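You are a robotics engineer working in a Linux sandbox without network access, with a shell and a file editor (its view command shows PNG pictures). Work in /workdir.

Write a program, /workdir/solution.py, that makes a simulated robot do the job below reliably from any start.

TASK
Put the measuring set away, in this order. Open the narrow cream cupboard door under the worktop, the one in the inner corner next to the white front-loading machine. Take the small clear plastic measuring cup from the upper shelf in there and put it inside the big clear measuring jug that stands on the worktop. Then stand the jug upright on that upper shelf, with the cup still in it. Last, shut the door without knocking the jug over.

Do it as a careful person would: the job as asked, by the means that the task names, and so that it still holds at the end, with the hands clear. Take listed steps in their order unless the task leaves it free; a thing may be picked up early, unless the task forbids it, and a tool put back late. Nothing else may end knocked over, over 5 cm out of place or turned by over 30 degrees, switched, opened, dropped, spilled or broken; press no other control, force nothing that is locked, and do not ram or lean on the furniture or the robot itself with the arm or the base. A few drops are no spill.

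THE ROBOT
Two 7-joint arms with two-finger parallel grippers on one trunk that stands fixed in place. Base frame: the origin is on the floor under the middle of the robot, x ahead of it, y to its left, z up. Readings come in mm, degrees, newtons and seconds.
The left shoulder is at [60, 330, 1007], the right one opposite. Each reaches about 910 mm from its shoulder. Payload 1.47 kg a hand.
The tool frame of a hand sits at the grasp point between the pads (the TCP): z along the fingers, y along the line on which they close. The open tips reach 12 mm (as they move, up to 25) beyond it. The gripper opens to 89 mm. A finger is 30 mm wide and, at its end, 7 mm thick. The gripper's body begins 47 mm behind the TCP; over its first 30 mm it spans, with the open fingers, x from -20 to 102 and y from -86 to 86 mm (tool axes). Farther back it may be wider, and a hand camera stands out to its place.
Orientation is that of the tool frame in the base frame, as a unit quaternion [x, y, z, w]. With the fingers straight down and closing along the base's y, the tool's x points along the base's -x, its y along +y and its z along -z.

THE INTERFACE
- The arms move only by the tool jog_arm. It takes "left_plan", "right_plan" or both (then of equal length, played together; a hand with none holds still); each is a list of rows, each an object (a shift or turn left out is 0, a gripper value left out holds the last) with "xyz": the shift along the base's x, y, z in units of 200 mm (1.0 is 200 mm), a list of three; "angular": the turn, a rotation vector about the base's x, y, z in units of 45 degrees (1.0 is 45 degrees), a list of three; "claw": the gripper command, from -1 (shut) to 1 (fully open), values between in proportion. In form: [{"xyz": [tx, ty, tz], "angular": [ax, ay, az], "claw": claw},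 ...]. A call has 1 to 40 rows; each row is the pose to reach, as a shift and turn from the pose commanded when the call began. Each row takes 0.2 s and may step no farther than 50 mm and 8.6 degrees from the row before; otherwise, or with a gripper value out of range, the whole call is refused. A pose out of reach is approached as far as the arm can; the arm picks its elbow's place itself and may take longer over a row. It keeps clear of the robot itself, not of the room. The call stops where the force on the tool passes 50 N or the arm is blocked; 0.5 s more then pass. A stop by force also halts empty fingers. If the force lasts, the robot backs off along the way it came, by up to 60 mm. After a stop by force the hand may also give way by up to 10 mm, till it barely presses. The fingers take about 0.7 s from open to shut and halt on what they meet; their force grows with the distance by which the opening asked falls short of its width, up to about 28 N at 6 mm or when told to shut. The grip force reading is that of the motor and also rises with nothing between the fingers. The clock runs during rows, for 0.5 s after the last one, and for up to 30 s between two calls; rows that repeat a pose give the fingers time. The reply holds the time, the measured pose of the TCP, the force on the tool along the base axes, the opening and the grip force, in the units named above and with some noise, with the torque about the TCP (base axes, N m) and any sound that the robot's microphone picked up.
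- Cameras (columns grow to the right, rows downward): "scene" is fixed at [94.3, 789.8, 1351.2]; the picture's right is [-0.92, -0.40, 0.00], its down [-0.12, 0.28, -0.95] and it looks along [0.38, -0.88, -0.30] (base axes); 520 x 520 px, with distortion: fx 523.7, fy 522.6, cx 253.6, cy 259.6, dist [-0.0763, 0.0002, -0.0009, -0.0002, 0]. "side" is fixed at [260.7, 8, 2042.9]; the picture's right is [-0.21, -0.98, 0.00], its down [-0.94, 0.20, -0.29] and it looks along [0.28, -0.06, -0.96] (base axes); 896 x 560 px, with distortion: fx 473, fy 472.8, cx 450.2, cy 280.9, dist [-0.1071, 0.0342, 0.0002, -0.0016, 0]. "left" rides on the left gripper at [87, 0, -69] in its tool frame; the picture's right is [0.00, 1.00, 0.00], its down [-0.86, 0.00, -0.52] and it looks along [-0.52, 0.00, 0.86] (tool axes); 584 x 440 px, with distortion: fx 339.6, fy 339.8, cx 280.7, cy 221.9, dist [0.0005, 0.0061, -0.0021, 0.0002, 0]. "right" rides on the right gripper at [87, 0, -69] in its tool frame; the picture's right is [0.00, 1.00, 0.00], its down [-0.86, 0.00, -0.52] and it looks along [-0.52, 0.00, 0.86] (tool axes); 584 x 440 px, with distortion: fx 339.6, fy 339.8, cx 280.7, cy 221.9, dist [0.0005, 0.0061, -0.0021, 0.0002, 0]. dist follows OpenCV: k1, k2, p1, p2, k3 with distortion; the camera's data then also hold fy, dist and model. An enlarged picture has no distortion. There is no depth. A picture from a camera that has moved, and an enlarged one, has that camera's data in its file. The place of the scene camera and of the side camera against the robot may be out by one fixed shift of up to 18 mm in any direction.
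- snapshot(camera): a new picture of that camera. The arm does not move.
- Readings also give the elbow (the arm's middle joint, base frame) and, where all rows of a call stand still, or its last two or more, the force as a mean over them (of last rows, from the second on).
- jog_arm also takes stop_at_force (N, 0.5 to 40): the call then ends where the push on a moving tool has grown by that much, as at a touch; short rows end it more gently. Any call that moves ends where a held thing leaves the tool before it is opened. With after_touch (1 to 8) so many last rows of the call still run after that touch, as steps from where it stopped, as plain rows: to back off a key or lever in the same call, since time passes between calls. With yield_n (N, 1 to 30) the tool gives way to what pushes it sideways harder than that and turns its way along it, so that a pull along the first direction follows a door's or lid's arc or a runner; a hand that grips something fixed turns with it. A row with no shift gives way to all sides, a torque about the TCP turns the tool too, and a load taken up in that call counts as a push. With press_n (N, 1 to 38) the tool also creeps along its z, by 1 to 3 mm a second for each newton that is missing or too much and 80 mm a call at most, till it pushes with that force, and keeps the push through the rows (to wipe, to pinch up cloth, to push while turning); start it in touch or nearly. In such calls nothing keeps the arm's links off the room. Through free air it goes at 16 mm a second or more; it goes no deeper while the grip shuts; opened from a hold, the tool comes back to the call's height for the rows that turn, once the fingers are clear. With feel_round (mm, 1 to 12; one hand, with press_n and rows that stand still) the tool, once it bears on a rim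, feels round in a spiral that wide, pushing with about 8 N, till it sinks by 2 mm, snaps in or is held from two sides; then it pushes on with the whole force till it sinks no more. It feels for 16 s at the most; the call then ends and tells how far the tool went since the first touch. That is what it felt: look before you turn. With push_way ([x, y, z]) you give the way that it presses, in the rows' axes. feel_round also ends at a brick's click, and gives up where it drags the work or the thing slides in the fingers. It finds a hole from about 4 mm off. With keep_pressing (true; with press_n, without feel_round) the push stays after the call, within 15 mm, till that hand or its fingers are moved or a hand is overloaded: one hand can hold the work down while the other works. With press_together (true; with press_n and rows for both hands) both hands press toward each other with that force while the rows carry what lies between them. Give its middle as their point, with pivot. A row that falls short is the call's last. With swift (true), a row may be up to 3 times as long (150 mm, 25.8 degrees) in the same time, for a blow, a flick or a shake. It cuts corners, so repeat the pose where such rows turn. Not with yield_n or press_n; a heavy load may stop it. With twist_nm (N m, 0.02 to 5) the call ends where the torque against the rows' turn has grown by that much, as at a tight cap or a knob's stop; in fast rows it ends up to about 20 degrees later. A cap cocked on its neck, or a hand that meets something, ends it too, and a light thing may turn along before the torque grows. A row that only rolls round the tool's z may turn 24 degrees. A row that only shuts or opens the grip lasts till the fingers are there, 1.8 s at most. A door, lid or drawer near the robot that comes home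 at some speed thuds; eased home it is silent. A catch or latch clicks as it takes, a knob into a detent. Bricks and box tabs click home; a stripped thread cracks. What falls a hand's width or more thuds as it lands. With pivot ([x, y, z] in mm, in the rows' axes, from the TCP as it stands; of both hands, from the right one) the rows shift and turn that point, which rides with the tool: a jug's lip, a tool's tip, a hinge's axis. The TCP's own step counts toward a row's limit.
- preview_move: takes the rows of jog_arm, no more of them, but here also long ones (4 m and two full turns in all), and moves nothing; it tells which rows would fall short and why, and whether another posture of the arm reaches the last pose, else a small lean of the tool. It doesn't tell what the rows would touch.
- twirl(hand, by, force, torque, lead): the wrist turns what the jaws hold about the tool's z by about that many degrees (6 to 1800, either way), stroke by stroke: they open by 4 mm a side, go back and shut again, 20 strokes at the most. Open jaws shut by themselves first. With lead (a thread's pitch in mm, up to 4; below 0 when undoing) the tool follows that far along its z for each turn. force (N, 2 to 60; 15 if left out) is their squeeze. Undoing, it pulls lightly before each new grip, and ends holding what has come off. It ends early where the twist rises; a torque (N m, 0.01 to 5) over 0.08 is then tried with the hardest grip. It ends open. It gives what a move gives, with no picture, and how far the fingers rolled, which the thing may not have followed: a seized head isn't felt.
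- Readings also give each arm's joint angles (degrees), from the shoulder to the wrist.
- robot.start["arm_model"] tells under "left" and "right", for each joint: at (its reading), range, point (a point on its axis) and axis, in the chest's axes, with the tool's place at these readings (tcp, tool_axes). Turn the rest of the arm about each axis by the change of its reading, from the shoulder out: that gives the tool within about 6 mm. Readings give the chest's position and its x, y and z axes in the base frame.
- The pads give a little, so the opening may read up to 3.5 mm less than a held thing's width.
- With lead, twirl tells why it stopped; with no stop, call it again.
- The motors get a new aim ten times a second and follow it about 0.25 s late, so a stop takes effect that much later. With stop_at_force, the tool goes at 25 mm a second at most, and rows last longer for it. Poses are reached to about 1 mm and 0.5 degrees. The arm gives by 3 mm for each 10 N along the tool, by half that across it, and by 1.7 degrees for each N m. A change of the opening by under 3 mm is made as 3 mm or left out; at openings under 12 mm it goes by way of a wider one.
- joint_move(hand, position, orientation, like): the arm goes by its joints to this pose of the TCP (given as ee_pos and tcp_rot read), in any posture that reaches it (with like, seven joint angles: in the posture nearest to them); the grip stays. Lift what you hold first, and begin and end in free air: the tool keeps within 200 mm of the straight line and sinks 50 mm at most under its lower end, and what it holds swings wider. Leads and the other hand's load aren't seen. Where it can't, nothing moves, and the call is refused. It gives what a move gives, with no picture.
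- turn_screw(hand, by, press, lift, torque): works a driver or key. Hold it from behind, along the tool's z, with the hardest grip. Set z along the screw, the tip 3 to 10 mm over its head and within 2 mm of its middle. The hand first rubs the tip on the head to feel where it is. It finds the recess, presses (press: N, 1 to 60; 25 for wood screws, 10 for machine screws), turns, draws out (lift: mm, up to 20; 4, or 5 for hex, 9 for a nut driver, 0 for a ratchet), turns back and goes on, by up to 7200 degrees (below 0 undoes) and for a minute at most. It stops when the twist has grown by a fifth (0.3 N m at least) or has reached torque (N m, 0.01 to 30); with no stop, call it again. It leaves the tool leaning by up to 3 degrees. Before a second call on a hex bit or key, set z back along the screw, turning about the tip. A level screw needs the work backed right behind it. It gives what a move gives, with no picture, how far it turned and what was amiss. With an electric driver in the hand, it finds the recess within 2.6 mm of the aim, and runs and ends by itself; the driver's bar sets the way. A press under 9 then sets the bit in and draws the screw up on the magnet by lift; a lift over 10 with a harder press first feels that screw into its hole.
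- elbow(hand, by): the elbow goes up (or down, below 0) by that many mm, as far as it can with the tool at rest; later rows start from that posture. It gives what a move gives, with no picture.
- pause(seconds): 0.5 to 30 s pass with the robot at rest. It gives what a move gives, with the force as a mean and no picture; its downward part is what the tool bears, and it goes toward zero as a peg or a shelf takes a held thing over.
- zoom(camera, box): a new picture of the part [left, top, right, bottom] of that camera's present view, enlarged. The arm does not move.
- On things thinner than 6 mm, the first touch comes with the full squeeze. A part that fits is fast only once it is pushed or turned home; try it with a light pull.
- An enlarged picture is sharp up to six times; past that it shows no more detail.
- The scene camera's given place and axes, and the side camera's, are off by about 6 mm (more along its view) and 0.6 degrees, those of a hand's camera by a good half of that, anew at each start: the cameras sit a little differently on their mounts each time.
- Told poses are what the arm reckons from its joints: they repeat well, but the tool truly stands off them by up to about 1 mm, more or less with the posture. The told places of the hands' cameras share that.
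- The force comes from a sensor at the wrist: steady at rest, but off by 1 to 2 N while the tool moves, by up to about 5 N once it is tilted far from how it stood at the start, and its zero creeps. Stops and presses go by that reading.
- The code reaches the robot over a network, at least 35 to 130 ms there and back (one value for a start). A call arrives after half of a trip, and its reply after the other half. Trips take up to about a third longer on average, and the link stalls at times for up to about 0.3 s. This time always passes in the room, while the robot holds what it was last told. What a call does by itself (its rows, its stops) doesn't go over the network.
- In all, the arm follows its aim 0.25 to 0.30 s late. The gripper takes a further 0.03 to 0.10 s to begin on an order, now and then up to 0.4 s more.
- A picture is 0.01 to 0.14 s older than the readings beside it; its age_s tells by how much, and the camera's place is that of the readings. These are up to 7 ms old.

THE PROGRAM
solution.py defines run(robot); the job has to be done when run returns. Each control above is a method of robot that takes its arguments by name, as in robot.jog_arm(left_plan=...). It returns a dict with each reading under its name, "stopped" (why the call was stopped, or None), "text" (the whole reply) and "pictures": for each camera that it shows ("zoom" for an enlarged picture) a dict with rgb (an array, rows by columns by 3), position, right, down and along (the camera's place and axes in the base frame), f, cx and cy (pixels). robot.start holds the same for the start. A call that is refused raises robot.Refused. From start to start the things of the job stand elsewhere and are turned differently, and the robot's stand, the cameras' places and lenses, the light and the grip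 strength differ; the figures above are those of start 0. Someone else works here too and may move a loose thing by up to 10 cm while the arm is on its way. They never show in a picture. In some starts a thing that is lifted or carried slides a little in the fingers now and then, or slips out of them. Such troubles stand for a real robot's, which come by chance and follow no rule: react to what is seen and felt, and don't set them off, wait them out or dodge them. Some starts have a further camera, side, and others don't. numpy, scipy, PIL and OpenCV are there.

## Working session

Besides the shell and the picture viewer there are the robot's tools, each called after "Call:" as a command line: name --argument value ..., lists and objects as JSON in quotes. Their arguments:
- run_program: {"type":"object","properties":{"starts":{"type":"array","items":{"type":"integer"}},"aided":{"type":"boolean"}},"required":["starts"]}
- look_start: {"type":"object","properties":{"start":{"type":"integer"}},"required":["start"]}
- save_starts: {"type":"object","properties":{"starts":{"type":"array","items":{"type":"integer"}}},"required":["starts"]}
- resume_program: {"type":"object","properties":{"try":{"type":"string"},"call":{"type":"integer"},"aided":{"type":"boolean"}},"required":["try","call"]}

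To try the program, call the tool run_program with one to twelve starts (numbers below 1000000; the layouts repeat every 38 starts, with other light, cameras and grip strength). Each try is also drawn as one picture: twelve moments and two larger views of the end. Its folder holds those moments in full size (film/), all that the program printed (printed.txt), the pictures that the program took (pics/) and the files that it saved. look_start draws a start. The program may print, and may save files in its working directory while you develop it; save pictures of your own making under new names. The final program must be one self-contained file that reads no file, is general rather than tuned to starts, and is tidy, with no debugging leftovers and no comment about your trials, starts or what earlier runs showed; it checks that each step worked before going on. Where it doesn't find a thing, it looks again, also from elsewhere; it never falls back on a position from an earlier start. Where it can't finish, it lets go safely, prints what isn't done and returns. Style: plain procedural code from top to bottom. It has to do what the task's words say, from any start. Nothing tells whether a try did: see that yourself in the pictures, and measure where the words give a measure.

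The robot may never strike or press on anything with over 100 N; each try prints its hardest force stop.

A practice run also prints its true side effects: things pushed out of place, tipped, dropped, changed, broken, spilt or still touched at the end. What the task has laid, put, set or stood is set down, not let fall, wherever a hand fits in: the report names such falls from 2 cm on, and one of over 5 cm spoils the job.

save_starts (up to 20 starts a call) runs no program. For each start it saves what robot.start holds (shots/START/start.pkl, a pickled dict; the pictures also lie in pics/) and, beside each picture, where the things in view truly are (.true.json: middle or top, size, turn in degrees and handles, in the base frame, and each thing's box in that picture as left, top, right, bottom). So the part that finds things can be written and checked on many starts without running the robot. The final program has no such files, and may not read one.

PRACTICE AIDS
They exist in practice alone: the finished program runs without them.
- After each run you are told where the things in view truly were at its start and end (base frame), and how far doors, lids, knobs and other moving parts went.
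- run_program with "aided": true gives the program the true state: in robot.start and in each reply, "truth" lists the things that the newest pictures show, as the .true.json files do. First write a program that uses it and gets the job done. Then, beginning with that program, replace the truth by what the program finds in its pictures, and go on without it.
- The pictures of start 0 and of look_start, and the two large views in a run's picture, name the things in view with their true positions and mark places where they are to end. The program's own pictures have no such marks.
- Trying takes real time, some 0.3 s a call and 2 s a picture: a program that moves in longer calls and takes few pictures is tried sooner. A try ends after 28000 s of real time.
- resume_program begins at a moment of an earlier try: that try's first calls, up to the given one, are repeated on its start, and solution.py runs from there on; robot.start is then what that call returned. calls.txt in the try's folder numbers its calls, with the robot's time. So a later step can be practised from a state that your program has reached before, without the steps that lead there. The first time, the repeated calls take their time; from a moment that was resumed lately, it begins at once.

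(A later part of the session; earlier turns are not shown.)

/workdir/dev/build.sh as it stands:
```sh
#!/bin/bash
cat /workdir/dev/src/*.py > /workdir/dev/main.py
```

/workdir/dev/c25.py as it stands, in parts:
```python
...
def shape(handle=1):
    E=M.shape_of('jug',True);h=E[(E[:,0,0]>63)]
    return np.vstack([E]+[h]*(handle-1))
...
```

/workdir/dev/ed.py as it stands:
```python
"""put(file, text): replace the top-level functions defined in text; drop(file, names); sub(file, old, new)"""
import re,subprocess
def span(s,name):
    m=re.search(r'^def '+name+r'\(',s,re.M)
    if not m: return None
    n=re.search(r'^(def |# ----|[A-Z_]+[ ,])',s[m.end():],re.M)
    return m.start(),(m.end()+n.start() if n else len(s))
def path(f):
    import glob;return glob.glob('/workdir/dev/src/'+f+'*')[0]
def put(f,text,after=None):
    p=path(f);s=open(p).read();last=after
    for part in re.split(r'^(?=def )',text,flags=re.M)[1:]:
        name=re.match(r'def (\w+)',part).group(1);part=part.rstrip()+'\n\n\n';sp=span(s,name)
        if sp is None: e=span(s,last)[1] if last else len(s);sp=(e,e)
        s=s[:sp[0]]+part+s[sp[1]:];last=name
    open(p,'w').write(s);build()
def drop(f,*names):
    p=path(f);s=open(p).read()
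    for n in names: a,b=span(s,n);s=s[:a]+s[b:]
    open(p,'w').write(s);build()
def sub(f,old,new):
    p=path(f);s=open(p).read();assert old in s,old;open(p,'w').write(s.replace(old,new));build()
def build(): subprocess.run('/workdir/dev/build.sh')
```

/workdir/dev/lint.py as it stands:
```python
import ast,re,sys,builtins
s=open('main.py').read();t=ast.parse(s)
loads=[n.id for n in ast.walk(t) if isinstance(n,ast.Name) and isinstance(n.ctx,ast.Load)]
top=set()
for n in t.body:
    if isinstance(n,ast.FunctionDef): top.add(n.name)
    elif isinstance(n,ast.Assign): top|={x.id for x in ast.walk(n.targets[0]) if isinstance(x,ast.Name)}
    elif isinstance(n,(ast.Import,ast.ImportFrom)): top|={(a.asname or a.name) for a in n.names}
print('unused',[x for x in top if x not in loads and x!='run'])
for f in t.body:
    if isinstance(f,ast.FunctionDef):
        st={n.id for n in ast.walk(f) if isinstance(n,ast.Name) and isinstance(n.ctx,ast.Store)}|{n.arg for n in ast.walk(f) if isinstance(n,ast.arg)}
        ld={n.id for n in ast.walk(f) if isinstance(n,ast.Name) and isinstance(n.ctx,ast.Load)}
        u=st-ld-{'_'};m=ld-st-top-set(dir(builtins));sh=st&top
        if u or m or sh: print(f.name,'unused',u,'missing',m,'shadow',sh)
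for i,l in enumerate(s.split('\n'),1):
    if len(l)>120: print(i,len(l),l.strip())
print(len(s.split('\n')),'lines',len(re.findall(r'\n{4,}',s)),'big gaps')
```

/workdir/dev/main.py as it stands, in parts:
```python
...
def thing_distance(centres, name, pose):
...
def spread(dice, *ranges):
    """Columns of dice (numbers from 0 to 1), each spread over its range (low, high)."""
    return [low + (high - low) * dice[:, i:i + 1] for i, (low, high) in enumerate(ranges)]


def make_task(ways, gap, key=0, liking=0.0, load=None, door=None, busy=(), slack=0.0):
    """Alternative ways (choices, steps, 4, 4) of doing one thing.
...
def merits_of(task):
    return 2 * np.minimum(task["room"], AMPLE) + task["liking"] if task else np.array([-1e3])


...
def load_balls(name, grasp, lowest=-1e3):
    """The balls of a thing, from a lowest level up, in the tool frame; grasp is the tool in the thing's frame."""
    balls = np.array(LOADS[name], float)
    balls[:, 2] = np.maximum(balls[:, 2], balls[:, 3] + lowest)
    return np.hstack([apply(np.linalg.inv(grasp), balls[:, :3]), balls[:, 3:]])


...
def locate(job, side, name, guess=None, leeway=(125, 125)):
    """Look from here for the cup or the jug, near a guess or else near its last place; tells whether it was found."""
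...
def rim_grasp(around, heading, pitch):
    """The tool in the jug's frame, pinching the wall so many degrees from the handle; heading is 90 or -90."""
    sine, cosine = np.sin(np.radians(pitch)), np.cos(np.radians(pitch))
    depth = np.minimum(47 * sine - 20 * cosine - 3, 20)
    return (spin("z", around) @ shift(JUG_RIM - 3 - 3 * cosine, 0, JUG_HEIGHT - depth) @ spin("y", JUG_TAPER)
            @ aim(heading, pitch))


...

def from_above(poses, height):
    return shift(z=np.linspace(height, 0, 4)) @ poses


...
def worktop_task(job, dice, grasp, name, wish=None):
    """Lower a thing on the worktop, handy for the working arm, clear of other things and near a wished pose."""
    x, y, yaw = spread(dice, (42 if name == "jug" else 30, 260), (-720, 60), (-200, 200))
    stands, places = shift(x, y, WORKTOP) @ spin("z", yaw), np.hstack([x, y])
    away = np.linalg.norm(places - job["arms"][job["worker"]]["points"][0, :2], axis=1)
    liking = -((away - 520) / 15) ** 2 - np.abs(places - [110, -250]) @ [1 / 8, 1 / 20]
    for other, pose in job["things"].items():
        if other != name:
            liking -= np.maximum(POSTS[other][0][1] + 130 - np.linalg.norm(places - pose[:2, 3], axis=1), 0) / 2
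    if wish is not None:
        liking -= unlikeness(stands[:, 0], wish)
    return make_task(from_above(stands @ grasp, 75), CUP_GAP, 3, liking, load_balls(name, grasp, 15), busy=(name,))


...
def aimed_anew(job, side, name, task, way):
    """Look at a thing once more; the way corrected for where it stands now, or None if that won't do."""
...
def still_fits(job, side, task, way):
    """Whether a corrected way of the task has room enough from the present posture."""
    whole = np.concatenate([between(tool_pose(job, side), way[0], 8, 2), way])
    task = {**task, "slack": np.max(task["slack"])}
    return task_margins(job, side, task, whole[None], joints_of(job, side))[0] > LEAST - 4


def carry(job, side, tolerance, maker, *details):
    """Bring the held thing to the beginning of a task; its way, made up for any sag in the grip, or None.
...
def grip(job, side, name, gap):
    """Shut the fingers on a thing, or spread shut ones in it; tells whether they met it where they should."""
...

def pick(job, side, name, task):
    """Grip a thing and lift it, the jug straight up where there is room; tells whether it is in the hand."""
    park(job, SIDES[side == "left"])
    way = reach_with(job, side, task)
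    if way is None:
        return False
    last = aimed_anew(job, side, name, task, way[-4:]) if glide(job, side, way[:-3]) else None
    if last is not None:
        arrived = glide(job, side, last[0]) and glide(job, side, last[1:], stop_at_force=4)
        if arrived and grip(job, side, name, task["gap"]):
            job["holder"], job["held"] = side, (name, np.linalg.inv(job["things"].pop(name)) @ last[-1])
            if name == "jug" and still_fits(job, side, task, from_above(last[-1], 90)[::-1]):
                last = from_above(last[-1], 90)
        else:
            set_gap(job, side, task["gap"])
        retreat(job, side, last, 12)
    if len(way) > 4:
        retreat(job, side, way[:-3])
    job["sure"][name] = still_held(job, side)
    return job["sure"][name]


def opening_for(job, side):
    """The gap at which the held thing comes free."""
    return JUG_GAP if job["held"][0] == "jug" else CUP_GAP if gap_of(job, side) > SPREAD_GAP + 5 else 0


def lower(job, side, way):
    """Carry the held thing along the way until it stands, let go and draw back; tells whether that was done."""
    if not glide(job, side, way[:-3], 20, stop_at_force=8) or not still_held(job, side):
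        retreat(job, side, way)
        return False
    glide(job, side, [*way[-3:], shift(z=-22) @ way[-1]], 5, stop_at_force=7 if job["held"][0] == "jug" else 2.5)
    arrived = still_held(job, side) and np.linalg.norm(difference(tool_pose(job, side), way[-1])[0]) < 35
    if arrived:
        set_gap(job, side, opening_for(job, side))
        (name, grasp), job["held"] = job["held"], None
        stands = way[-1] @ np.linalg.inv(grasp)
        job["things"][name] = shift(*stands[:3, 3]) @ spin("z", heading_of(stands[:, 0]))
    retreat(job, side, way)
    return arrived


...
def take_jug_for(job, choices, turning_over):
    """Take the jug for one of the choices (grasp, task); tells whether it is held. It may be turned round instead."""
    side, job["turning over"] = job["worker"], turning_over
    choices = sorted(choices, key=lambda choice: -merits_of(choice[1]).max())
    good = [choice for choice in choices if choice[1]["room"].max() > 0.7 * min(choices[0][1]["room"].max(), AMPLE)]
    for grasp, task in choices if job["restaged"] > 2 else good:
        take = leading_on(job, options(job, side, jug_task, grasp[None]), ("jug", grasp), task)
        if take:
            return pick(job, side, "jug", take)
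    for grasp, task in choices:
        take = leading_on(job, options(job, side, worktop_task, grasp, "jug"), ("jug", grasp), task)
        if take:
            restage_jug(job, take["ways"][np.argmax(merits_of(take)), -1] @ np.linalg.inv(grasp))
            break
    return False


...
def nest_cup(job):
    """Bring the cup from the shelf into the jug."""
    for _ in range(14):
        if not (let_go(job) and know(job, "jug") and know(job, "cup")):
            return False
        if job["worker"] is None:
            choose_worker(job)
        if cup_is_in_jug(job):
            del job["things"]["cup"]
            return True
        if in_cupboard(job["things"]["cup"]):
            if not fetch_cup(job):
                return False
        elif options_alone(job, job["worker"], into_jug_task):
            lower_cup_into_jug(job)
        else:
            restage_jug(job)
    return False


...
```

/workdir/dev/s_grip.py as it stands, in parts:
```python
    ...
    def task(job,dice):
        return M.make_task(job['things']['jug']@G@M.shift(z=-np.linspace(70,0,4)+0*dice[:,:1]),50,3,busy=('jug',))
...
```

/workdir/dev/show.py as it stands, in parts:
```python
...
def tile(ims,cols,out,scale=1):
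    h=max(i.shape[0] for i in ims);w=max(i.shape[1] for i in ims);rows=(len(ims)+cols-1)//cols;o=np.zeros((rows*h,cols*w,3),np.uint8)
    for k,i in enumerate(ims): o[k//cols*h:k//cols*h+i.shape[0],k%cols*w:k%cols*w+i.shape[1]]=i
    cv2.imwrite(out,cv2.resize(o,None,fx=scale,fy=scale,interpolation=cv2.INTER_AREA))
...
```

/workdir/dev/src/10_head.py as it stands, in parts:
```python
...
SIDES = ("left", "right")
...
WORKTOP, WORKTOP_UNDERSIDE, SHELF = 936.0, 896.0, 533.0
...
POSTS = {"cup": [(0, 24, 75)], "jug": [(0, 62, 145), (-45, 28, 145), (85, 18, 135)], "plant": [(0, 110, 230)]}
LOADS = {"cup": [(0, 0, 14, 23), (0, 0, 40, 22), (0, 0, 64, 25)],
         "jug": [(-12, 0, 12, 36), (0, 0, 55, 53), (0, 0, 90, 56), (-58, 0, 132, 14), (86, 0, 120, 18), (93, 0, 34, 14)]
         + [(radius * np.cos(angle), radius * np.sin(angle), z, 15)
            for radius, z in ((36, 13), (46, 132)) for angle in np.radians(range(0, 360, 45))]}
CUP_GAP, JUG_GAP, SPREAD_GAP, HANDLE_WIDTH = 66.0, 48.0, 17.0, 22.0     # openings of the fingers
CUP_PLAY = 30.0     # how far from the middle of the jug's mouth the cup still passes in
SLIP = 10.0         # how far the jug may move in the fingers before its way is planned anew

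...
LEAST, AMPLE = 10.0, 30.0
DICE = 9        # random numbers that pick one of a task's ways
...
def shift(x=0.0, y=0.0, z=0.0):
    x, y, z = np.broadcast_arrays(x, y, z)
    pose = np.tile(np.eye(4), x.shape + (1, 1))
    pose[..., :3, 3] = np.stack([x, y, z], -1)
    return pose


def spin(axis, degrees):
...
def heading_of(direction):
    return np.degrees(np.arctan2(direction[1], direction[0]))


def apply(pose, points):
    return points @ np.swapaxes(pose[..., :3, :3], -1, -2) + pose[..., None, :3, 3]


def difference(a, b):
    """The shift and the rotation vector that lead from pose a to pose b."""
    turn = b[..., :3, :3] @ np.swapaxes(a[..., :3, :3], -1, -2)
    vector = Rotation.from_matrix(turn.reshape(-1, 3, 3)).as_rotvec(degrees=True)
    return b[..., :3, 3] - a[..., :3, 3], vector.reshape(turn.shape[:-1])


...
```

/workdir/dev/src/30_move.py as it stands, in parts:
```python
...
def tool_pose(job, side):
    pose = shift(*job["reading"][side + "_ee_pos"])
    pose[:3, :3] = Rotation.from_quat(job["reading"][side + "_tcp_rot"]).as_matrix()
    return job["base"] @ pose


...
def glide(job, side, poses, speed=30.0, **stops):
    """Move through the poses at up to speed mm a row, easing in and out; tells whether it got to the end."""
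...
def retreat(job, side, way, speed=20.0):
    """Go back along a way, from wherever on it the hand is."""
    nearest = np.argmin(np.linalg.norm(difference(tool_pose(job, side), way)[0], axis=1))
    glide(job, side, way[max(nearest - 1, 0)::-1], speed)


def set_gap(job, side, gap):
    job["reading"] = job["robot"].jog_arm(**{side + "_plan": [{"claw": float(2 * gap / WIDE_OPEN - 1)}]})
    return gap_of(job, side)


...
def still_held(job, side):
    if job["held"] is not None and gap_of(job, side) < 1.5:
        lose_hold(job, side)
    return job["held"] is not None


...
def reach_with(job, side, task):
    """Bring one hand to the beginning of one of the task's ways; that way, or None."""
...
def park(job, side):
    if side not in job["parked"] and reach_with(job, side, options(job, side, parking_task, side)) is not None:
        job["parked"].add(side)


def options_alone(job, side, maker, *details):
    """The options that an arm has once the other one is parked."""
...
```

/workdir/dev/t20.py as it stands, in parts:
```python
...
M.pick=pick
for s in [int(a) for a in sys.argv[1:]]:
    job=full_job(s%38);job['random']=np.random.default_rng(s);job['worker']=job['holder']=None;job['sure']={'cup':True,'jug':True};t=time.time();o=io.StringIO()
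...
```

Call:
run_program --starts '[114,115,116,117,118,119,120,121,122,123,124,125]'

```text
start 114: the program ran to its end; ended at 461 s after 198 calls; force stops 0; side effects: none; picture: runs/035_start114/film.png
truly, at the start (base frame, mm): corner cupboard door middle [604.0, -120.0, 530.0], turned to 0.0 degrees (shut 0.0, open 72.0); measuring jug middle [779.0, -139.0, 1008.0], turned 95.0 degrees
truly, at the end (base frame, mm): corner cupboard door middle [604.0, -120.0, 530.0], turned to -0.0 degrees (shut 0.0, open 72.0); egg water measure middle [723.0, -246.0, 575.0], turned -84.0 degrees; measuring jug middle [709.0, -238.0, 605.0], turned 148.0 degrees
truly, parts that move: corner cupboard door turns from 0 (shut) to 72 (open) degrees: 0 at the start, 0 to 70.7 on the way, -0 at the end; tumble dryer programme dial turns from 0 (shut) to 300 (open) degrees: -0 at the start, -0 to -0 on the way, -0 at the end; tumble dryer power button slides from 0 (shut) to 2 (open) mm: -0 at the start, -0 to -0 on the way, -0 at the end; tumble dryer start button slides from 0 (shut) to 2 (open) mm: -0 at the start, -0 to -0 on the way, -0 at the end; washing machine start button slides from 0 (shut) to 2 (open) mm: -0 at the start, -0 to -0 on the way, -0 at the end; tumble dryer door turns from 0 (shut) to 100 (open) degrees: 0 at the start, 0 to 0 on the way, 0 at the end; dishwasher door turns from 0 (shut) to 88 (open) degrees: -0 at the start, -0 to -0 on the way, -0 at the end

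start 115: the program ran to its end; ended at 368 s after 162 calls; force stops 0; side effects: none; picture: runs/035_start115/film.png
truly, at the start (base frame, mm): corner cupboard door middle [604.0, -190.0, 530.0], turned to 0.0 degrees (shut 0.0, open 72.0); measuring jug middle [652.0, -425.0, 1008.0], turned 160.0 degrees
truly, at the end (base frame, mm): corner cupboard door middle [604.0, -190.0, 530.0], turned to -0.0 degrees (shut 0.0, open 72.0); egg water measure middle [691.0, -319.0, 575.0], turned 151.0 degrees; measuring jug middle [700.0, -330.0, 605.0], turned 127.0 degrees
truly, parts that move: corner cupboard door turns from 0 (shut) to 72 (open) degrees: 0 at the start, 0 to 70.1 on the way, -0 at the end; tumble dryer programme dial turns from 0 (shut) to 300 (open) degrees: -0 at the start, -0 to -0 on the way, -0 at the end; tumble dryer power button slides from 0 (shut) to 2 (open) mm: -0 at the start, -0 to -0 on the way, -0 at the end; tumble dryer start button slides from 0 (shut) to 2 (open) mm: -0 at the start, -0 to -0 on the way, -0 at the end; tumble dryer door turns from 0 (shut) to 100 (open) degrees: 0 at the start, 0 to 0 on the way, 0 at the end; dishwasher door turns from 0 (shut) to 88 (open) degrees: -0 at the start, -0 to -0 on the way, -0 at the end

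start 116: the program ran to its end; ended at 577 s after 223 calls; force stops 0; side effects: none; picture: runs/035_start116/film.png
truly, at the start (base frame, mm): corner cupboard door middle [816.0, -190.0, 530.0], turned to 0.0 degrees (shut 0.0, open 72.0); measuring jug middle [626.0, -443.0, 1008.0], turned 145.0 degrees
truly, at the end (base frame, mm): corner cupboard door middle [816.0, -190.0, 530.0], turned to -0.0 degrees (shut 0.0, open 72.0); egg water measure middle [910.0, -362.0, 575.0], turned 166.0 degrees; measuring jug middle [897.0, -353.0, 605.0], turned 147.0 degrees; top corner cupboard shelf top [1035.0, -408.0, 533.0], turned -135.0 degrees
truly, parts that move: corner cupboard door turns from 0 (shut) to 72 (open) degrees: 0 at the start, 0 to 69.4 on the way, -0 at the end; tumble dryer start button slides from 0 (shut) to 2 (open) mm: -0 at the start, -0 to -0 on the way, -0 at the end; tumble dryer power button slides from 0 (shut) to 2 (open) mm: -0 at the start, -0 to -0 on the way, -0 at the end; tumble dryer programme dial turns from 0 (shut) to 300 (open) degrees: -0 at the start, -0 to -0 on the way, -0 at the end; dishwasher door turns from 0 (shut) to 88 (open) degrees: -0 at the start, -0 to -0 on the way, -0 at the end; tumble dryer door turns from 0 (shut) to 100 (open) degrees: 0 at the start, 0 to 0 on the way, 0 at the end

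start 117: the program ran to its end; ended at 279 s after 111 calls; force stops 0; side effects: measuring jug tipped; picture: runs/035_start117/film.png
truly, at the start (base frame, mm): corner cupboard door middle [604.0, -190.0, 530.0], turned to 0.0 degrees (shut 0.0, open 72.0); measuring jug middle [755.0, -468.0, 1008.0], turned -127.0 degrees
truly, at the end (base frame, mm): corner cupboard door middle [560.0, 14.0, 530.0], turned to 69.7 degrees (shut 0.0, open 72.0); egg water measure middle [875.0, -354.0, 571.0], turned -109.0 degrees; measuring jug middle [-84.0, 442.0, 48.0], turned -121.0 degrees; top corner cupboard shelf top [823.0, -408.0, 533.0], turned -135.0 degrees
truly, parts that move: corner cupboard door turns from 0 (shut) to 72 (open) degrees: 0 at the start, 0 to 69.7 on the way, 69.7 at the end; tumble dryer start button slides from 0 (shut) to 2 (open) mm: -0 at the start, -0 to -0 on the way, -0 at the end; tumble dryer power button slides from 0 (shut) to 2 (open) mm: -0 at the start, -0 to -0 on the way, -0 at the end; tumble dryer programme dial turns from 0 (shut) to 300 (open) degrees: -0 at the start, -0 to -0 on the way, -0 at the end; tumble dryer door turns from 0 (shut) to 100 (open) degrees: 0 at the start, 0 to 0 on the way, 0 at the end; dishwasher door turns from 0 (shut) to 88 (open) degrees: -0 at the start, -0 to -0 on the way, -0 at the end
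Not done: put the cup into the jug; stand the jug on the shelf; shut the door

start 118: the program ran to its end; ended at 367 s after 144 calls; force stops 0; side effects: none; picture: runs/035_start118/film.png
truly, at the start (base frame, mm): corner cupboard door middle [604.0, -120.0, 530.0], turned to 0.0 degrees (shut 0.0, open 72.0); measuring jug middle [642.0, -237.0, 1008.0], turned -163.0 degrees
truly, at the end (base frame, mm): corner cupboard door middle [604.0, -120.0, 530.0], turned to -0.0 degrees (shut 0.0, open 72.0); egg water measure middle [763.0, -219.0, 575.0], turned -31.0 degrees; measuring jug middle [747.0, -213.0, 605.0], turned 165.0 degrees; top corner cupboard shelf top [823.0, -337.0, 533.0], turned -135.0 degrees
truly, parts that move: corner cupboard door turns from 0 (shut) to 72 (open) degrees: 0 at the start, 0 to 70.4 on the way, -0 at the end; tumble dryer power button slides from 0 (shut) to 2 (open) mm: -0 at the start, -0 to -0 on the way, -0 at the end; tumble dryer start button slides from 0 (shut) to 2 (open) mm: -0 at the start, -0 to -0 on the way, -0 at the end; tumble dryer programme dial turns from 0 (shut) to 300 (open) degrees: -0 at the start, -0 to -0 on the way, -0 at the end; tumble dryer door turns from 0 (shut) to 100 (open) degrees: 0 at the start, 0 to 0 on the way, 0 at the end

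start 119: the program ran to its end; ended at 564 s after 223 calls; force stops 0; side effects: none; picture: runs/035_start119/film.png
truly, at the start (base frame, mm): corner cupboard door middle [604.0, -120.0, 530.0], turned to 0.0 degrees (shut 0.0, open 72.0); measuring jug middle [824.0, -247.0, 1008.0], turned 59.0 degrees
truly, at the end (base frame, mm): corner cupboard door middle [604.0, -120.0, 530.0], turned to -0.0 degrees (shut 0.0, open 72.0); egg water measure middle [706.0, -257.0, 575.0], turned 16.0 degrees; measuring jug middle [695.0, -247.0, 605.0], turned 140.0 degrees
truly, parts that move: corner cupboard door turns from 0 (shut) to 72 (open) degrees: 0 at the start, 0 to 69.3 on the way, -0 at the end; tumble dryer start button slides from 0 (shut) to 2 (open) mm: -0 at the start, -0 to -0 on the way, -0 at the end; tumble dryer power button slides from 0 (shut) to 2 (open) mm: -0 at the start, -0 to -0 on the way, -0 at the end; tumble dryer programme dial turns from 0 (shut) to 300 (open) degrees: -0 at the start, -0 to -0 on the way, -0 at the end; tumble dryer door turns from 0 (shut) to 100 (open) degrees: 0 at the start, 0 to 0 on the way, 0 at the end; dishwasher door turns from 0 (shut) to 88 (open) degrees: -0 at the start, -0 to -0 on the way, -0 at the end

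start 120: the program ran to its end; ended at 648 s after 267 calls; force stops 0; side effects: none; picture: runs/035_start120/film.png
truly, at the start (base frame, mm): corner cupboard door middle [675.0, -190.0, 530.0], turned to 0.0 degrees (shut 0.0, open 72.0); measuring jug middle [742.0, -182.0, 1008.0], turned -167.0 degrees
truly, at the end (base frame, mm): corner cupboard door middle [675.0, -190.0, 530.0], turned to -0.0 degrees (shut 0.0, open 72.0); egg water measure middle [806.0, -328.0, 575.0], turned -152.0 degrees; measuring jug middle [790.0, -320.0, 605.0], turned 145.0 degrees; top corner cupboard shelf top [894.0, -408.0, 533.0], turned -135.0 degrees
truly, parts that move: corner cupboard door turns from 0 (shut) to 72 (open) degrees: 0 at the start, 0 to 69.6 on the way, -0 at the end; tumble dryer start button slides from 0 (shut) to 2 (open) mm: -0 at the start, -0 to -0 on the way, -0 at the end; tumble dryer power button slides from 0 (shut) to 2 (open) mm: -0 at the start, -0 to -0 on the way, -0 at the end; tumble dryer programme dial turns from 0 (shut) to 300 (open) degrees: -0 at the start, -0 to -0 on the way, -0 at the end; tumble dryer door turns from 0 (shut) to 100 (open) degrees: 0 at the start, 0 to 0 on the way, 0 at the end; dishwasher door turns from 0 (shut) to 88 (open) degrees: -0 at the start, -0 to -0 on the way, -0 at the end

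start 121: the program ran to its end; ended at 662 s after 264 calls; force stops 0; side effects: none; picture: runs/035_start121/film.png
truly, at the start (base frame, mm): corner cupboard door middle [604.0, -190.0, 530.0], turned to 0.0 degrees (shut 0.0, open 72.0); measuring jug middle [778.0, -97.0, 1008.0], turned 123.0 degrees
truly, at the end (base frame, mm): corner cupboard door middle [604.0, -190.0, 530.0], turned to -0.0 degrees (shut 0.0, open 72.0); egg water measure middle [723.0, -317.0, 575.0], turned -134.0 degrees; measuring jug middle [712.0, -304.0, 605.0], turned 129.0 degrees; top corner cupboard shelf top [823.0, -408.0, 533.0], turned -135.0 degrees
truly, parts that move: corner cupboard door turns from 0 (shut) to 72 (open) degrees: 0 at the start, 0 to 70.2 on the way, -0 at the end; tumble dryer start button slides from 0 (shut) to 2 (open) mm: -0 at the start, -0 to -0 on the way, -0 at the end; tumble dryer power button slides from 0 (shut) to 2 (open) mm: -0 at the start, -0 to -0 on the way, -0 at the end; tumble dryer programme dial turns from 0 (shut) to 300 (open) degrees: -0 at the start, -0 to -0 on the way, -0 at the end; tumble dryer door turns from 0 (shut) to 100 (open) degrees: 0 at the start, 0 to 0 on the way, 0 at the end; dishwasher door turns from 0 (shut) to 88 (open) degrees: -0 at the start, -0 to -0 on the way, -0 at the end

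start 122: the program ran to its end; ended at 683 s after 272 calls; force stops 0; side effects: none; picture: runs/035_start122/film.png
truly, at the start (base frame, mm): corner cupboard door middle [604.0, -120.0, 530.0], turned to 0.0 degrees (shut 0.0, open 72.0); measuring jug middle [710.0, -168.0, 1008.0], turned 178.0 degrees
truly, at the end (base frame, mm): corner cupboard door middle [604.0, -120.0, 530.0], turned to -0.0 degrees (shut 0.0, open 72.0); egg water measure middle [753.0, -272.0, 575.0], turned 115.0 degrees; measuring jug middle [742.0, -262.0, 605.0], turned 142.0 degrees; top corner cupboard shelf top [823.0, -337.0, 533.0], turned -135.0 degrees
truly, parts that move: corner cupboard door turns from 0 (shut) to 72 (open) degrees: 0 at the start, 0 to 70.1 on the way, -0 at the end; tumble dryer power button slides from 0 (shut) to 2 (open) mm: -0 at the start, -0 to -0 on the way, -0 at the end; tumble dryer start button slides from 0 (shut) to 2 (open) mm: -0 at the start, -0 to -0 on the way, -0 at the end; tumble dryer programme dial turns from 0 (shut) to 300 (open) degrees: -0 at the start, -0 to -0 on the way, -0 at the end; tumble dryer door turns from 0 (shut) to 100 (open) degrees: 0 at the start, 0 to 0 on the way, 0 at the end; dishwasher door turns from 0 (shut) to 88 (open) degrees: -0 at the start, -0 to -0 on the way, -0 at the end

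start 123: the program ran to its end; ended at 109 s after 37 calls; force stops 0; side effects: none; picture: runs/035_start123/film.png
truly, at the start (base frame, mm): corner cupboard door middle [746.0, 22.0, 530.0], turned to 0.0 degrees (shut 0.0, open 72.0); measuring jug middle [674.0, -141.0, 1008.0], turned -172.0 degrees
truly, at the end (base frame, mm): corner cupboard door middle [701.0, 226.0, 530.0], turned to 69.6 degrees (shut 0.0, open 72.0); egg water measure middle [901.0, -307.0, 571.0], turned -47.0 degrees; measuring jug middle [674.0, -141.0, 1008.0], turned -172.0 degrees; top corner cupboard shelf top [964.0, -196.0, 533.0], turned -135.0 degrees
truly, parts that move: corner cupboard door turns from 0 (shut) to 72 (open) degrees: 0 at the start, 0 to 69.6 on the way, 69.6 at the end; tumble dryer start button slides from 0 (shut) to 2 (open) mm: -0 at the start, -0 to -0 on the way, -0 at the end; tumble dryer power button slides from 0 (shut) to 2 (open) mm: -0 at the start, -0 to -0 on the way, -0 at the end; tumble dryer programme dial turns from 0 (shut) to 300 (open) degrees: -0 at the start, -0 to -0 on the way, -0 at the end; tumble dryer door turns from 0 (shut) to 100 (open) degrees: 0 at the start, 0 to 0 on the way, 0 at the end
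Not done: put the cup into the jug; stand the jug on the shelf; shut the door

start 124: the program ran to its end; ended at 751 s after 317 calls; force stops 0; side effects: none; picture: runs/035_start124/film.png
truly, at the start (base frame, mm): corner cupboard door middle [604.0, -120.0, 530.0], turned to 0.0 degrees (shut 0.0, open 72.0); measuring jug middle [853.0, -32.0, 1008.0], turned 23.0 degrees
truly, at the end (base frame, mm): corner cupboard door middle [604.0, -120.0, 530.0], turned to -0.0 degrees (shut 0.0, open 72.0); egg water measure middle [728.0, -249.0, 575.0], turned 73.0 degrees; measuring jug middle [719.0, -234.0, 605.0], turned 131.0 degrees
truly, parts that move: corner cupboard door turns from 0 (shut) to 72 (open) degrees: 0 at the start, 0 to 70.1 on the way, -0 at the end; tumble dryer start button slides from 0 (shut) to 2 (open) mm: -0 at the start, -0 to -0 on the way, -0 at the end; tumble dryer power button slides from 0 (shut) to 2 (open) mm: -0 at the start, -0 to -0 on the way, -0 at the end; tumble dryer programme dial turns from 0 (shut) to 300 (open) degrees: -0 at the start, -0 to -0 on the way, -0 at the end; tumble dryer door turns from 0 (shut) to 100 (open) degrees: 0 at the start, 0 to 0 on the way, 0 at the end; dishwasher door turns from 0 (shut) to 88 (open) degrees: -0 at the start, -0 to -0 on the way, -0 at the end

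start 125: the program ran to its end; ended at 683 s after 287 calls; force stops 0; side effects: none; picture: runs/035_start125/film.png
truly, at the start (base frame, mm): corner cupboard door middle [604.0, -190.0, 530.0], turned to 0.0 degrees (shut 0.0, open 72.0); measuring jug middle [638.0, -189.0, 1008.0], turned 39.0 degrees
truly, at the end (base frame, mm): corner cupboard door middle [604.0, -190.0, 530.0], turned to -0.0 degrees (shut 0.0, open 72.0); egg water measure middle [726.0, -320.0, 575.0], turned -15.0 degrees; measuring jug middle [708.0, -307.0, 605.0], turned 152.0 degrees
truly, parts that move: corner cupboard door turns from 0 (shut) to 72 (open) degrees: 0 at the start, 0 to 70.4 on the way, -0 at the end; tumble dryer start button slides from 0 (shut) to 2 (open) mm: -0 at the start, -0 to -0 on the way, -0 at the end; tumble dryer power button slides from 0 (shut) to 2 (open) mm: -0 at the start, -0 to -0 on the way, -0 at the end; tumble dryer programme dial turns from 0 (shut) to 300 (open) degrees: -0 at the start, -0 to -0 on the way, -0 at the end; washing machine start button slides from 0 (shut) to 2 (open) mm: -0 at the start, -0 to -0 on the way, -0 at the end; tumble dryer door turns from 0 (shut) to 100 (open) degrees: 0 at the start, 0 to 0 on the way, 0 at the end; dishwasher door turns from 0 (shut) to 88 (open) degrees: -0 at the start, -0 to -0 on the way, -0 at the end
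```

```bash
cd /workdir/runs/035_start117; sed -n 40,85p calls.txt | tr '\n' ';'; ls pics | grep png | tr '\n' ' '
```

```text
40 107.6 s jog_arm;41 108.7 s elbow;42 109.7 s elbow;43 113.2 s jog_arm;44 115.4 s jog_arm;45 116.5 s elbow;46 119.1 s jog_arm;47 122.4 s jog_arm;48 122.4 s snapshot;49 123.2 s zoom;50 127.7 s jog_arm;51 130.1 s jog_arm;52 132.1 s jog_arm;53 136.5 s jog_arm;54 137.6 s elbow;55 139.4 s jog_arm;56 139.5 s snapshot;57 140.3 s zoom;58 153.9 s jog_arm;59 154.9 s elbow;60 155.9 s elbow;61 159.1 s jog_arm;62 160.1 s elbow;63 161.0 s elbow;64 165.6 s jog_arm;65 165.7 s snapshot;66 166.3 s zoom;67 174.1 s jog_arm;68 177.0 s jog_arm;69 181.6 s jog_arm;70 184.2 s jog_arm;71 185.2 s elbow;72 189.0 s jog_arm;73 189.9 s elbow;74 193.5 s jog_arm;75 194.3 s jog_arm;76 194.4 s snapshot;77 196.3 s jog_arm;78 200.8 s jog_arm;79 202.0 s jog_arm;80 202.1 s snapshot;81 205.2 s jog_arm;82 209.0 s jog_arm;83 210.0 s elbow;84 212.8 s jog_arm;85 215.9 s jog_arm;000_left.png 000_right.png 000_scene.png 000_side.png 007_left.png 008_left.png 009_zoom.png 017_left.png 043_left.png 044_zoom.png 064_right.png 065_zoom.png 074_right.png 075_zoom.png 085_right.png 086_zoom.png 098_right.png 103_right.png 114_right.png 115_right.png 116_zoom.png 118_right.png 119_zoom.png 122_right.png 123_zoom.png 126_right.png 127_zoom.png 131_right.png 132_zoom.png 134_right.png 135_zoom.png 138_right.png 139_zoom.png 
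```

View /workdir/runs/035_start117/film.png

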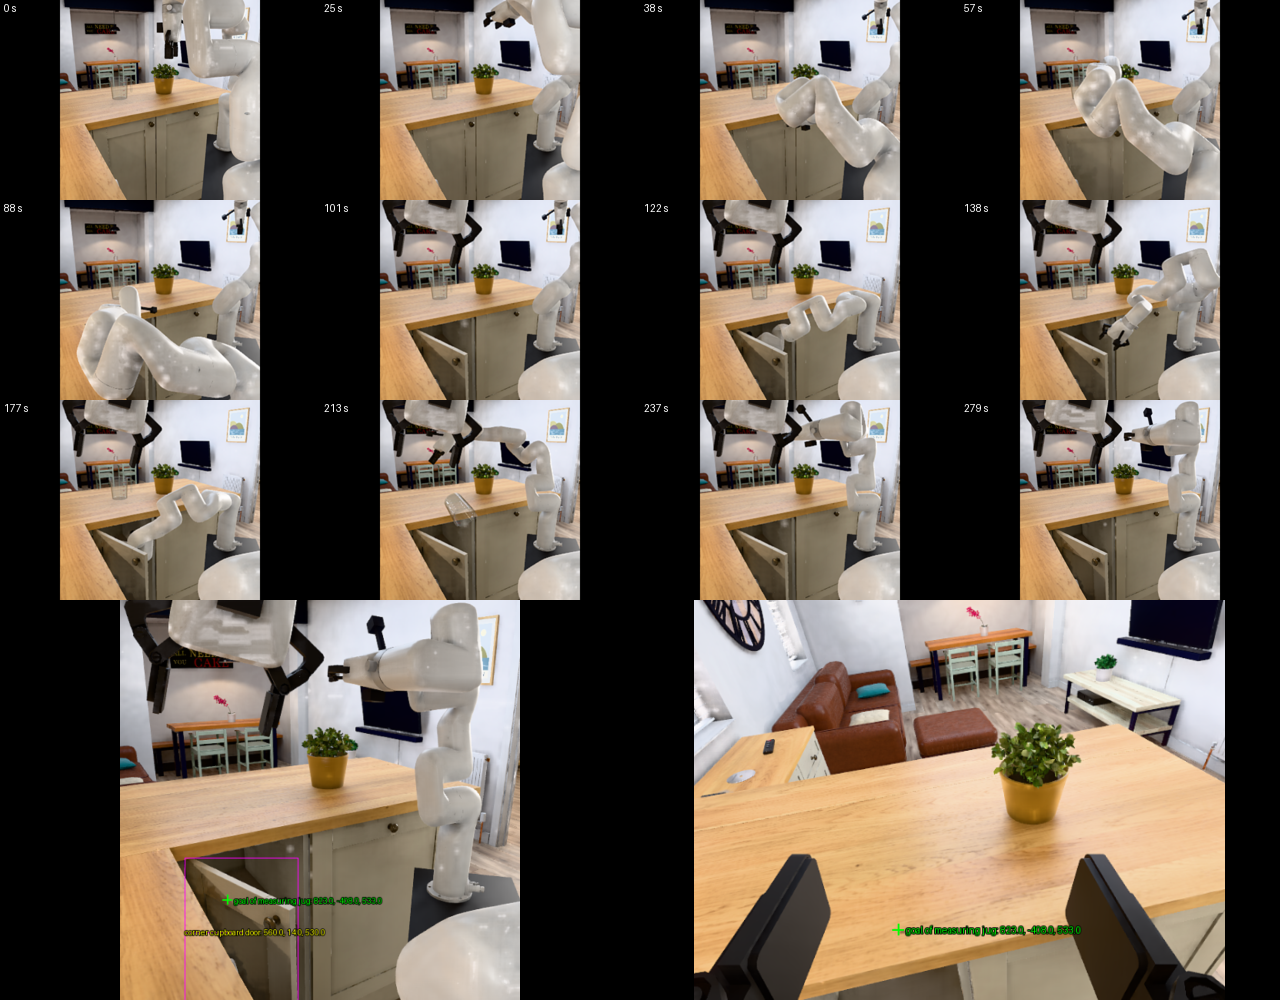

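```bash
cd /workdir/dev; cat > e1.py <<'E'
from ed import *
put('60','''
def from_behind(poses):
    """Ways down to the poses, begun a little behind them so that the camera sees all of the jug."""
    return shift(*-np.array([50, 25, 0, 0]) * poses[..., :2, 2].transpose(2, 0, 1)) @ from_above(poses, 90)
''',after='from_above')
put('60','''
def jug_task(job, dice, grasp):
    """Come down on the jug's handle."""
    return make_task(from_behind(np.tile(job["things"]["jug"] @ grasp, (len(dice), 1, 1, 1))), JUG_GAP, 3, busy=("jug",))


def crowding(job, jugs):
    """By how much the jug, on each of its ways, comes nearer to other things than it should."""
    balls, room = np.array(LOADS["jug"]), np.full(jugs.shape[:2], 2 * LEAST)
    centres = np.moveaxis(apply(jugs, balls[:, :3]), -1, 0)
    for name in job["things"].keys() - {"jug"}:
        room = np.minimum(room, (thing_distance(centres, name, job["things"][name]) - balls[:, 3]).min(-1))
    return room[:, 0] - room.min(1)


def restage_task(job, dice, wish):
    """Pinch the jug's rim and take it toward a wished pose; in this weak hold it stays low over the worktop."""
    around, heading, pitch, moved, turned, sense, bow = spread(
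        dice, (-60, 60), (-1, 1), (40, 90), (0, 2), (0, 2), (-160, 160), (-1, 1))
    jug, part = job["things"]["jug"], np.linspace(0, 1, 15)
    move, turn = difference(jug, wish)
    turn = ((turn[2] + sense + 180) % 360 - sense - 180) * turned.clip(0, 1)
    path = complex(*move[:2]) * moved.clip(0, 1) * (part + 0.6j * bow ** 3 * np.sin(np.pi * part))
    jugs = shift(np.maximum(path.real, min(NEAREST_EDGE - jug[0, 3], 0)), path.imag) @ jug @ spin("z", part * turn)
    grips = jugs @ rim_grasp(around + np.copysign(50, around), np.copysign(90, heading), pitch)
    ways = np.hstack([from_behind(grips[:, :1]), shift(z=30) @ grips, from_above(grips[:, -1:], 75)[:, ::-1]])
    move_left, turn_left = np.linalg.norm(difference(jugs[:, -1], wish), axis=-1)
    liking = np.ravel(pitch / 4 - np.abs(turn) / 10 - 5 * bow ** 2) - move_left / 4 - turn_left - 20 * crowding(job, jugs)
    return make_task(ways, JUG_GAP, 3, liking, busy=("jug",))
''')
put('60','''
def worktop_task(job, dice, grasp, name):
    """Lower a thing on the worktop, handy for the working arm and clear of other things."""
    x, y, yaw = spread(dice, (NEAREST_EDGE - 12 * (name == "cup"), 260), (-720, 60), (-200, 200))
    stands, places = shift(x, y, WORKTOP) @ spin("z", yaw), np.hstack([x, y])
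    away = np.linalg.norm(places - job["arms"][job["worker"]]["points"][0, :2], axis=1)
    liking = -((away - 520) / 15) ** 2 - np.abs(places - [110, -250]) @ [1 / 8, 1 / 20]
    for other, pose in job["things"].items():
        if other != name:
            liking -= np.maximum(POSTS[other][0][1] + 130 - np.linalg.norm(places - pose[:2, 3], axis=1), 0) / 2
    return make_task(from_above(stands @ grasp, 75), CUP_GAP, 3, liking, load_balls(name, grasp, 15), busy=(name,))
''')
drop('60','unlikeness')
sub('10','CUP_PLAY = 30.0     # how far','NEAREST_EDGE = 42.0     # the least x at which the jug stands safely on the worktop\nCUP_PLAY = 30.0         # how far')
sub('10','SLIP = 10.0         # how','SLIP = 10.0             # how')
put('70','''
def take_hold(job, side, name, task, way):
    """Aim the way down to a thing anew, go down it and grip; the way as it was gone, or None with nothing held."""
    way = aimed_anew(job, side, name, task, way)
    if way is not None:
        arrived = glide(job, side, way[0]) and glide(job, side, way[1:], stop_at_force=4)
        if arrived and grip(job, side, name, task["gap"]):
            job["holder"], job["held"] = side, (name, np.linalg.inv(job["things"].pop(name)) @ way[-1])
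            return way
        set_gap(job, side, task["gap"])
        retreat(job, side, way, 12)
    job["sure"][name] = False
    return None
''',after='grip')
put('70','''
def pick(job, side, name, task):
    """Grip a thing and lift it, the jug straight up where there is room; tells whether it is in the hand."""
    park(job, SIDES[side == "left"])
    way = reach_with(job, side, task)
    if way is None:
        return False
    last = take_hold(job, side, name, task, way[-4:]) if glide(job, side, way[:-3]) else None
    if last is not None:
        upright = from_above(last[-1], 90)
        retreat(job, side, upright if name == "jug" and still_fits(job, side, task, upright[::-1]) else last, 12)
    if len(way) > 4:
        retreat(job, side, way[:-3])
    return still_held(job, side)
''')
put('70','''
def set_down(job, side, way):
    """Lower the held thing along the way until it stands, and let go; tells whether it stood where it should."""
    glide(job, side, [*way, shift(z=-22) @ way[-1]], 5, stop_at_force=7 if job["held"][0] == "jug" else 2.5)
    arrived = still_held(job, side) and np.linalg.norm(difference(tool_pose(job, side), way[-1])[0]) < 35
    if arrived:
        set_gap(job, side, opening_for(job, side))
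        (name, grasp), job["held"] = job["held"], None
        stands = way[-1] @ np.linalg.inv(grasp)
        job["things"][name] = shift(*stands[:3, 3]) @ spin("z", heading_of(stands[:, 0]))
    return arrived
''',after='opening_for')
put('70','''
def lower(job, side, way):
    """Carry the held thing along the way, set it down and draw back; tells whether that was done."""
    carried = glide(job, side, way[:-3], 20, stop_at_force=8)
    done = still_held(job, side) and carried and set_down(job, side, way[-3:])
    retreat(job, side, way)
    return done
''')
put('70','''
def set_aside(job, side):
    """Stand the held thing on the worktop; tells whether it stands there."""
    name = job["held"][0]
    way = carry(job, side, 15, worktop_task, name)
    return way is not None and lower(job, side, way) and locate(job, side, name)
''')
put('70','''
def restage_jug(job, wish):
    """Move and turn the jug toward a pose in which the working arm can do more with it."""
    tasks = {side: options_alone(job, side, restage_task, wish) for side in SIDES}
    side = max(SIDES, key=lambda side: merits_of(tasks[side]).max() + 15 * (side == job["worker"]))
    park(job, SIDES[side == "left"])
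    way = reach_with(job, side, tasks[side])
    if way is not None and take_hold(job, side, "jug", tasks[side], way[:4]) is not None:
        carried = glide(job, side, [shift(z=30) @ tool_pose(job, side), *way[5:-4]], 12)
        if still_held(job, side) and carried:
            job["restaged"] += set_down(job, side, way[-4:-3])
        glide(job, side, shift(z=way[-1, 2, 3] - tool_pose(job, side)[2, 3]) @ tool_pose(job, side), 20)
        if job["held"] is None:
            locate(job, side, "jug")
    if job["held"] is None:
        park(job, SIDES[job["worker"] == "left"])


def handy_stand(job):
    """The pose on the worktop in which the jug is handiest, with its handle toward the working arm."""
    places = worktop_task(job, job["random"].random((2000, DICE)), np.eye(4), "jug")
    place = places["ways"][np.argmax(places["liking"]), -1, :3, 3]
    return shift(*place) @ spin("z", heading_of(job["arms"][job["worker"]]["points"][0] - place))
''')
sub('70','            restage_jug(job)\n','            restage_jug(job, handy_stand(job))\n')
sub('70','jug_task, grasp[None])','jug_task, grasp)')
E
python3 e1.py; python3 lint.py; python3 - <<'E'
s=open('/workdir/dev/t20.py').read()
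s=s.replace("for s in [int(a)","""rj=M.restage_jug
def restage(job,wish):
    job['robot'].width=8;a=M.difference(job['things']['jug'],wish);rj(job,wish);b=M.difference(job['things']['jug'],wish)
    print(f"|{job['holder'] and job['holder'][0]}RJ {np.linalg.norm(a[0]):.0f}/{a[1][2]:.0f}>{np.linalg.norm(b[0]):.0f}/{b[1][2]:.0f}",end='')
M.restage_jug=restage
for s in [int(a)""",1)
open('/workdir/dev/t20.py','w').write(s)
E
(python3 t20.py $(seq 0 2 37) > o1.txt 2>&1 & python3 t20.py $(seq 1 2 37) > o2.txt 2>&1; wait); sort -n o1.txt o2.txt | sed 's/ cover//g; s/ shelf \[30, 30, 30\]/S/'
```

```text
unused []
look_task unused {'job'} missing set() shadow set()
cup_side_task unused {'job'} missing set() shadow set()
shelf_task unused {'job'} missing set() shadow set()
worked unused set() missing {'refusal'} shadow set()
1247 121 return make_task(from_behind(np.tile(job["things"]["jug"] @ grasp, (len(dice), 1, 1, 1))), JUG_GAP, 3, busy=("jug",))
1271 122 liking = np.ravel(pitch / 4 - np.abs(turn) / 10 - 5 * bow ** 2) - move_left / 4 - turn_left - 20 * crowding(job, jugs)
1695 lines 0 big gaps
Still running in the background as job /tmp/bash_jobs.1000/0d7f027d18f7 (pid 13609).
```

```bash
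cd /workdir/dev; sleep 240; sort -n o1.txt o2.txt | sed 's/ cover//g; s/ shelf \[30, 30, 30\]/S/'
```

```text
0 True 264 73 |Rcup |rRJ 612/44>550/24|rRJ 549/24>0/-0|Rcup S|Rjug 
1 True 186 53 |Rcup |Rcup S|Rjug 
2 True 246 100  [] [18, 36]|Rjug |Rcup |Rcup S|Rjug 
3 True 175 45 |Rcup |rRJ 226/-68>0/0|Rcup S|Rjug 
4 True 154 39 |Rcup |Rcup S|Rjug 
5 True 296 97  [42, 45, 41]|rRJ 230/87>0/-0 [38, 45, 44]|Rjug |Rcup |Rcup S|Rjug 
6 True 272 83  [29, 32, 34]|Rjug |Rcup |Rcup S|Rjug 
7 True 312 98  [49, 39, 46]|rRJ 255/19>0/1 [44, 44, 44]|Rjug |Rcup |Rcup S|Rjug 
8 True 248 81  [29, 32, 35]|Rjug |Rcup |Rcup S|Rjug 
9 False 8 52  [] []
10 True 310 120  [26, 36, 31]|rRJ 341/84>0/0 [33, 35, 31]|Rjug |Rcup |Rcup S|Rjug 
11 True 320 106  [33, 33, 34]|rRJ 145/115>83/-0 [34, 34, 34]|Rjug |Rcup |Rcup S|Rjug 
12 True 294 113  [20, 31, 33]|rRJ 146/43>0/0 [20, 28, 33]|Rjug |Rcup |Rcup S|Rjug 
13 True 349 102  [44, 47, 44]|lRJ 154/-158>0/23 [47, 47, 43]|Ljug |Lcup |Lcup S|Ljug 
14 True 252 81  [44, 42, 38]|Rjug |Rcup |Rcup S|Rjug 
15 True 306 90  [29, 30, 35]|Rjug |Rcup |Rcup S|Rjug 
16 True 269 87  [37, 40, 37]|Rjug |Rcup |Rcup S|Rjug 
17 True 286 93  [29, 31, 35]|Rjug |Rcup |Rcup S|Rjug 
18 True 284 108  [37, 39, 35]|rRJ 173/44>0/0 [36, 40, 35]|Rjug |Rcup |Rcup S|Rjug 
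19 True 272 141  [] [14]|Rjug |Rcup |Rcup S|Rjug 
20 True 250 81 |Rcup |lRJ 530/-140>414/-117|rRJ 417/-118>338/-88|Rcup S|rRJ 162/-128>0/0|Rjug 
21 True 267 95  [49, 54, 53]|rRJ 207/-53>0/0 [53, 58, 49]|Rjug |Rcup |Rcup S|Rjug 
22 True 185 48 |Rcup |Rcup S|Rjug 
23 True 318 104  [29, 32, 33]|rRJ 247/153>0/-52 [29, 32, 34]|Rjug |Rcup |Rcup S|Rjug 
24 True 206 69 |Rcup |rRJ 527/-131>527/-131|rRJ 74/-79>29/0|Rcup S|Rjug 
25 False 270 65 |Rcup |rRJ 469/144>425/86|rRJ 429/86>413/52|rRJ 417/52>409/42|rRJ 404/42>387/4|rRJ 394/3>392/0|rRJ 387/1>387/0|rRJ 385/0>384/0|rRJ 378/1>378/0|rRJ 390/-2>390/0|rRJ 384/1>384/0|rRJ 380/0>380/0|rRJ 379/0>378/0|rRJ 378/-0>378/0
26 True 240 130 |Lcup |lRJ 402/-10>237/0|Lcup SX|Ljug XX|Ljug 
27 True 372 128  [41, 38, 37]|rRJ 247/141>0/55 [41, 39, 37]|Rjug |Rcup |Rcup S|Rjug 
28 True 280 81  [38, 45, 47]|rRJ 165/60>0/0 [40, 45, 47]|Rjug |Rcup |Rcup S|Rjug 
29 False 274 64 |Lcup |rRJ 44/-161>0/0|lRJ 20/2>0/-0|lRJ 6/0>1/0|lRJ 19/-2>0/-0|lRJ 33/2>0/0|lRJ 36/-3>0/-1|lRJ 17/1>0/0|lRJ 10/-1>0/-0|lRJ 2/-0>0/-0|lRJ 9/-1>0/-0|lRJ 41/3>0/1|lRJ 28/-1>0/-0|lRJ 12/1>0/0
30 False 142 69 |Rcup |rRJ 287/-142>287/-142|rRJ 289/-142>289/-142|rRJ 289/-142>289/-142|rRJ 286/-143>286/-143|rRJ 290/-143>290/-143|rRJ 290/-143>290/-143|rRJ 288/-143>288/-143|rRJ 286/-144>286/-144|rRJ 289/-142>289/-142|rRJ 289/-142>289/-142|rRJ 287/-142>287/-142|rRJ 287/-14
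31 True 326 93  [37, 47, 43]|rRJ 150/-169>0/0 [38, 40, 43]|Rjug |Rcup |Rcup S|Rjug 
32 True 278 82  [21, 21]|Rjug |Rcup |Rcup S|Rjug 
33 False 250 94 |Rcup |rRJ 439/126>414/97|rRJ 414/97>410/95|rRJ 415/94>415/93|rRJ 405/94>405/94|rRJ 414/92>414/92|rRJ 405/93>404/93|rRJ 414/92>414/91|rRJ 408/92>408/91|rRJ 410/91>410/90|rRJ 413/90>413/90|rRJ 402/91>402/90|rRJ 409/89>409/89|rRJ 412/89>412/88
34 True 201 63 |Rcup |rRJ 347/143>0/-65|Rcup SX|Rjug 
35 True 303 92  [47, 52, 46]|rRJ 197/65>0/0 [46, 49, 47]|Rjug |Rcup |Rcup S|Rjug 
36 True 320 87  [40, 40, 53]|rRJ 242/-107>0/-0 [38, 40, 54]|Rjug |Rcup |Rcup S|Rjug 
37 True 168 37 |Rcup |Rcup S|rRJ 149/162>0/0|Rjug 
```

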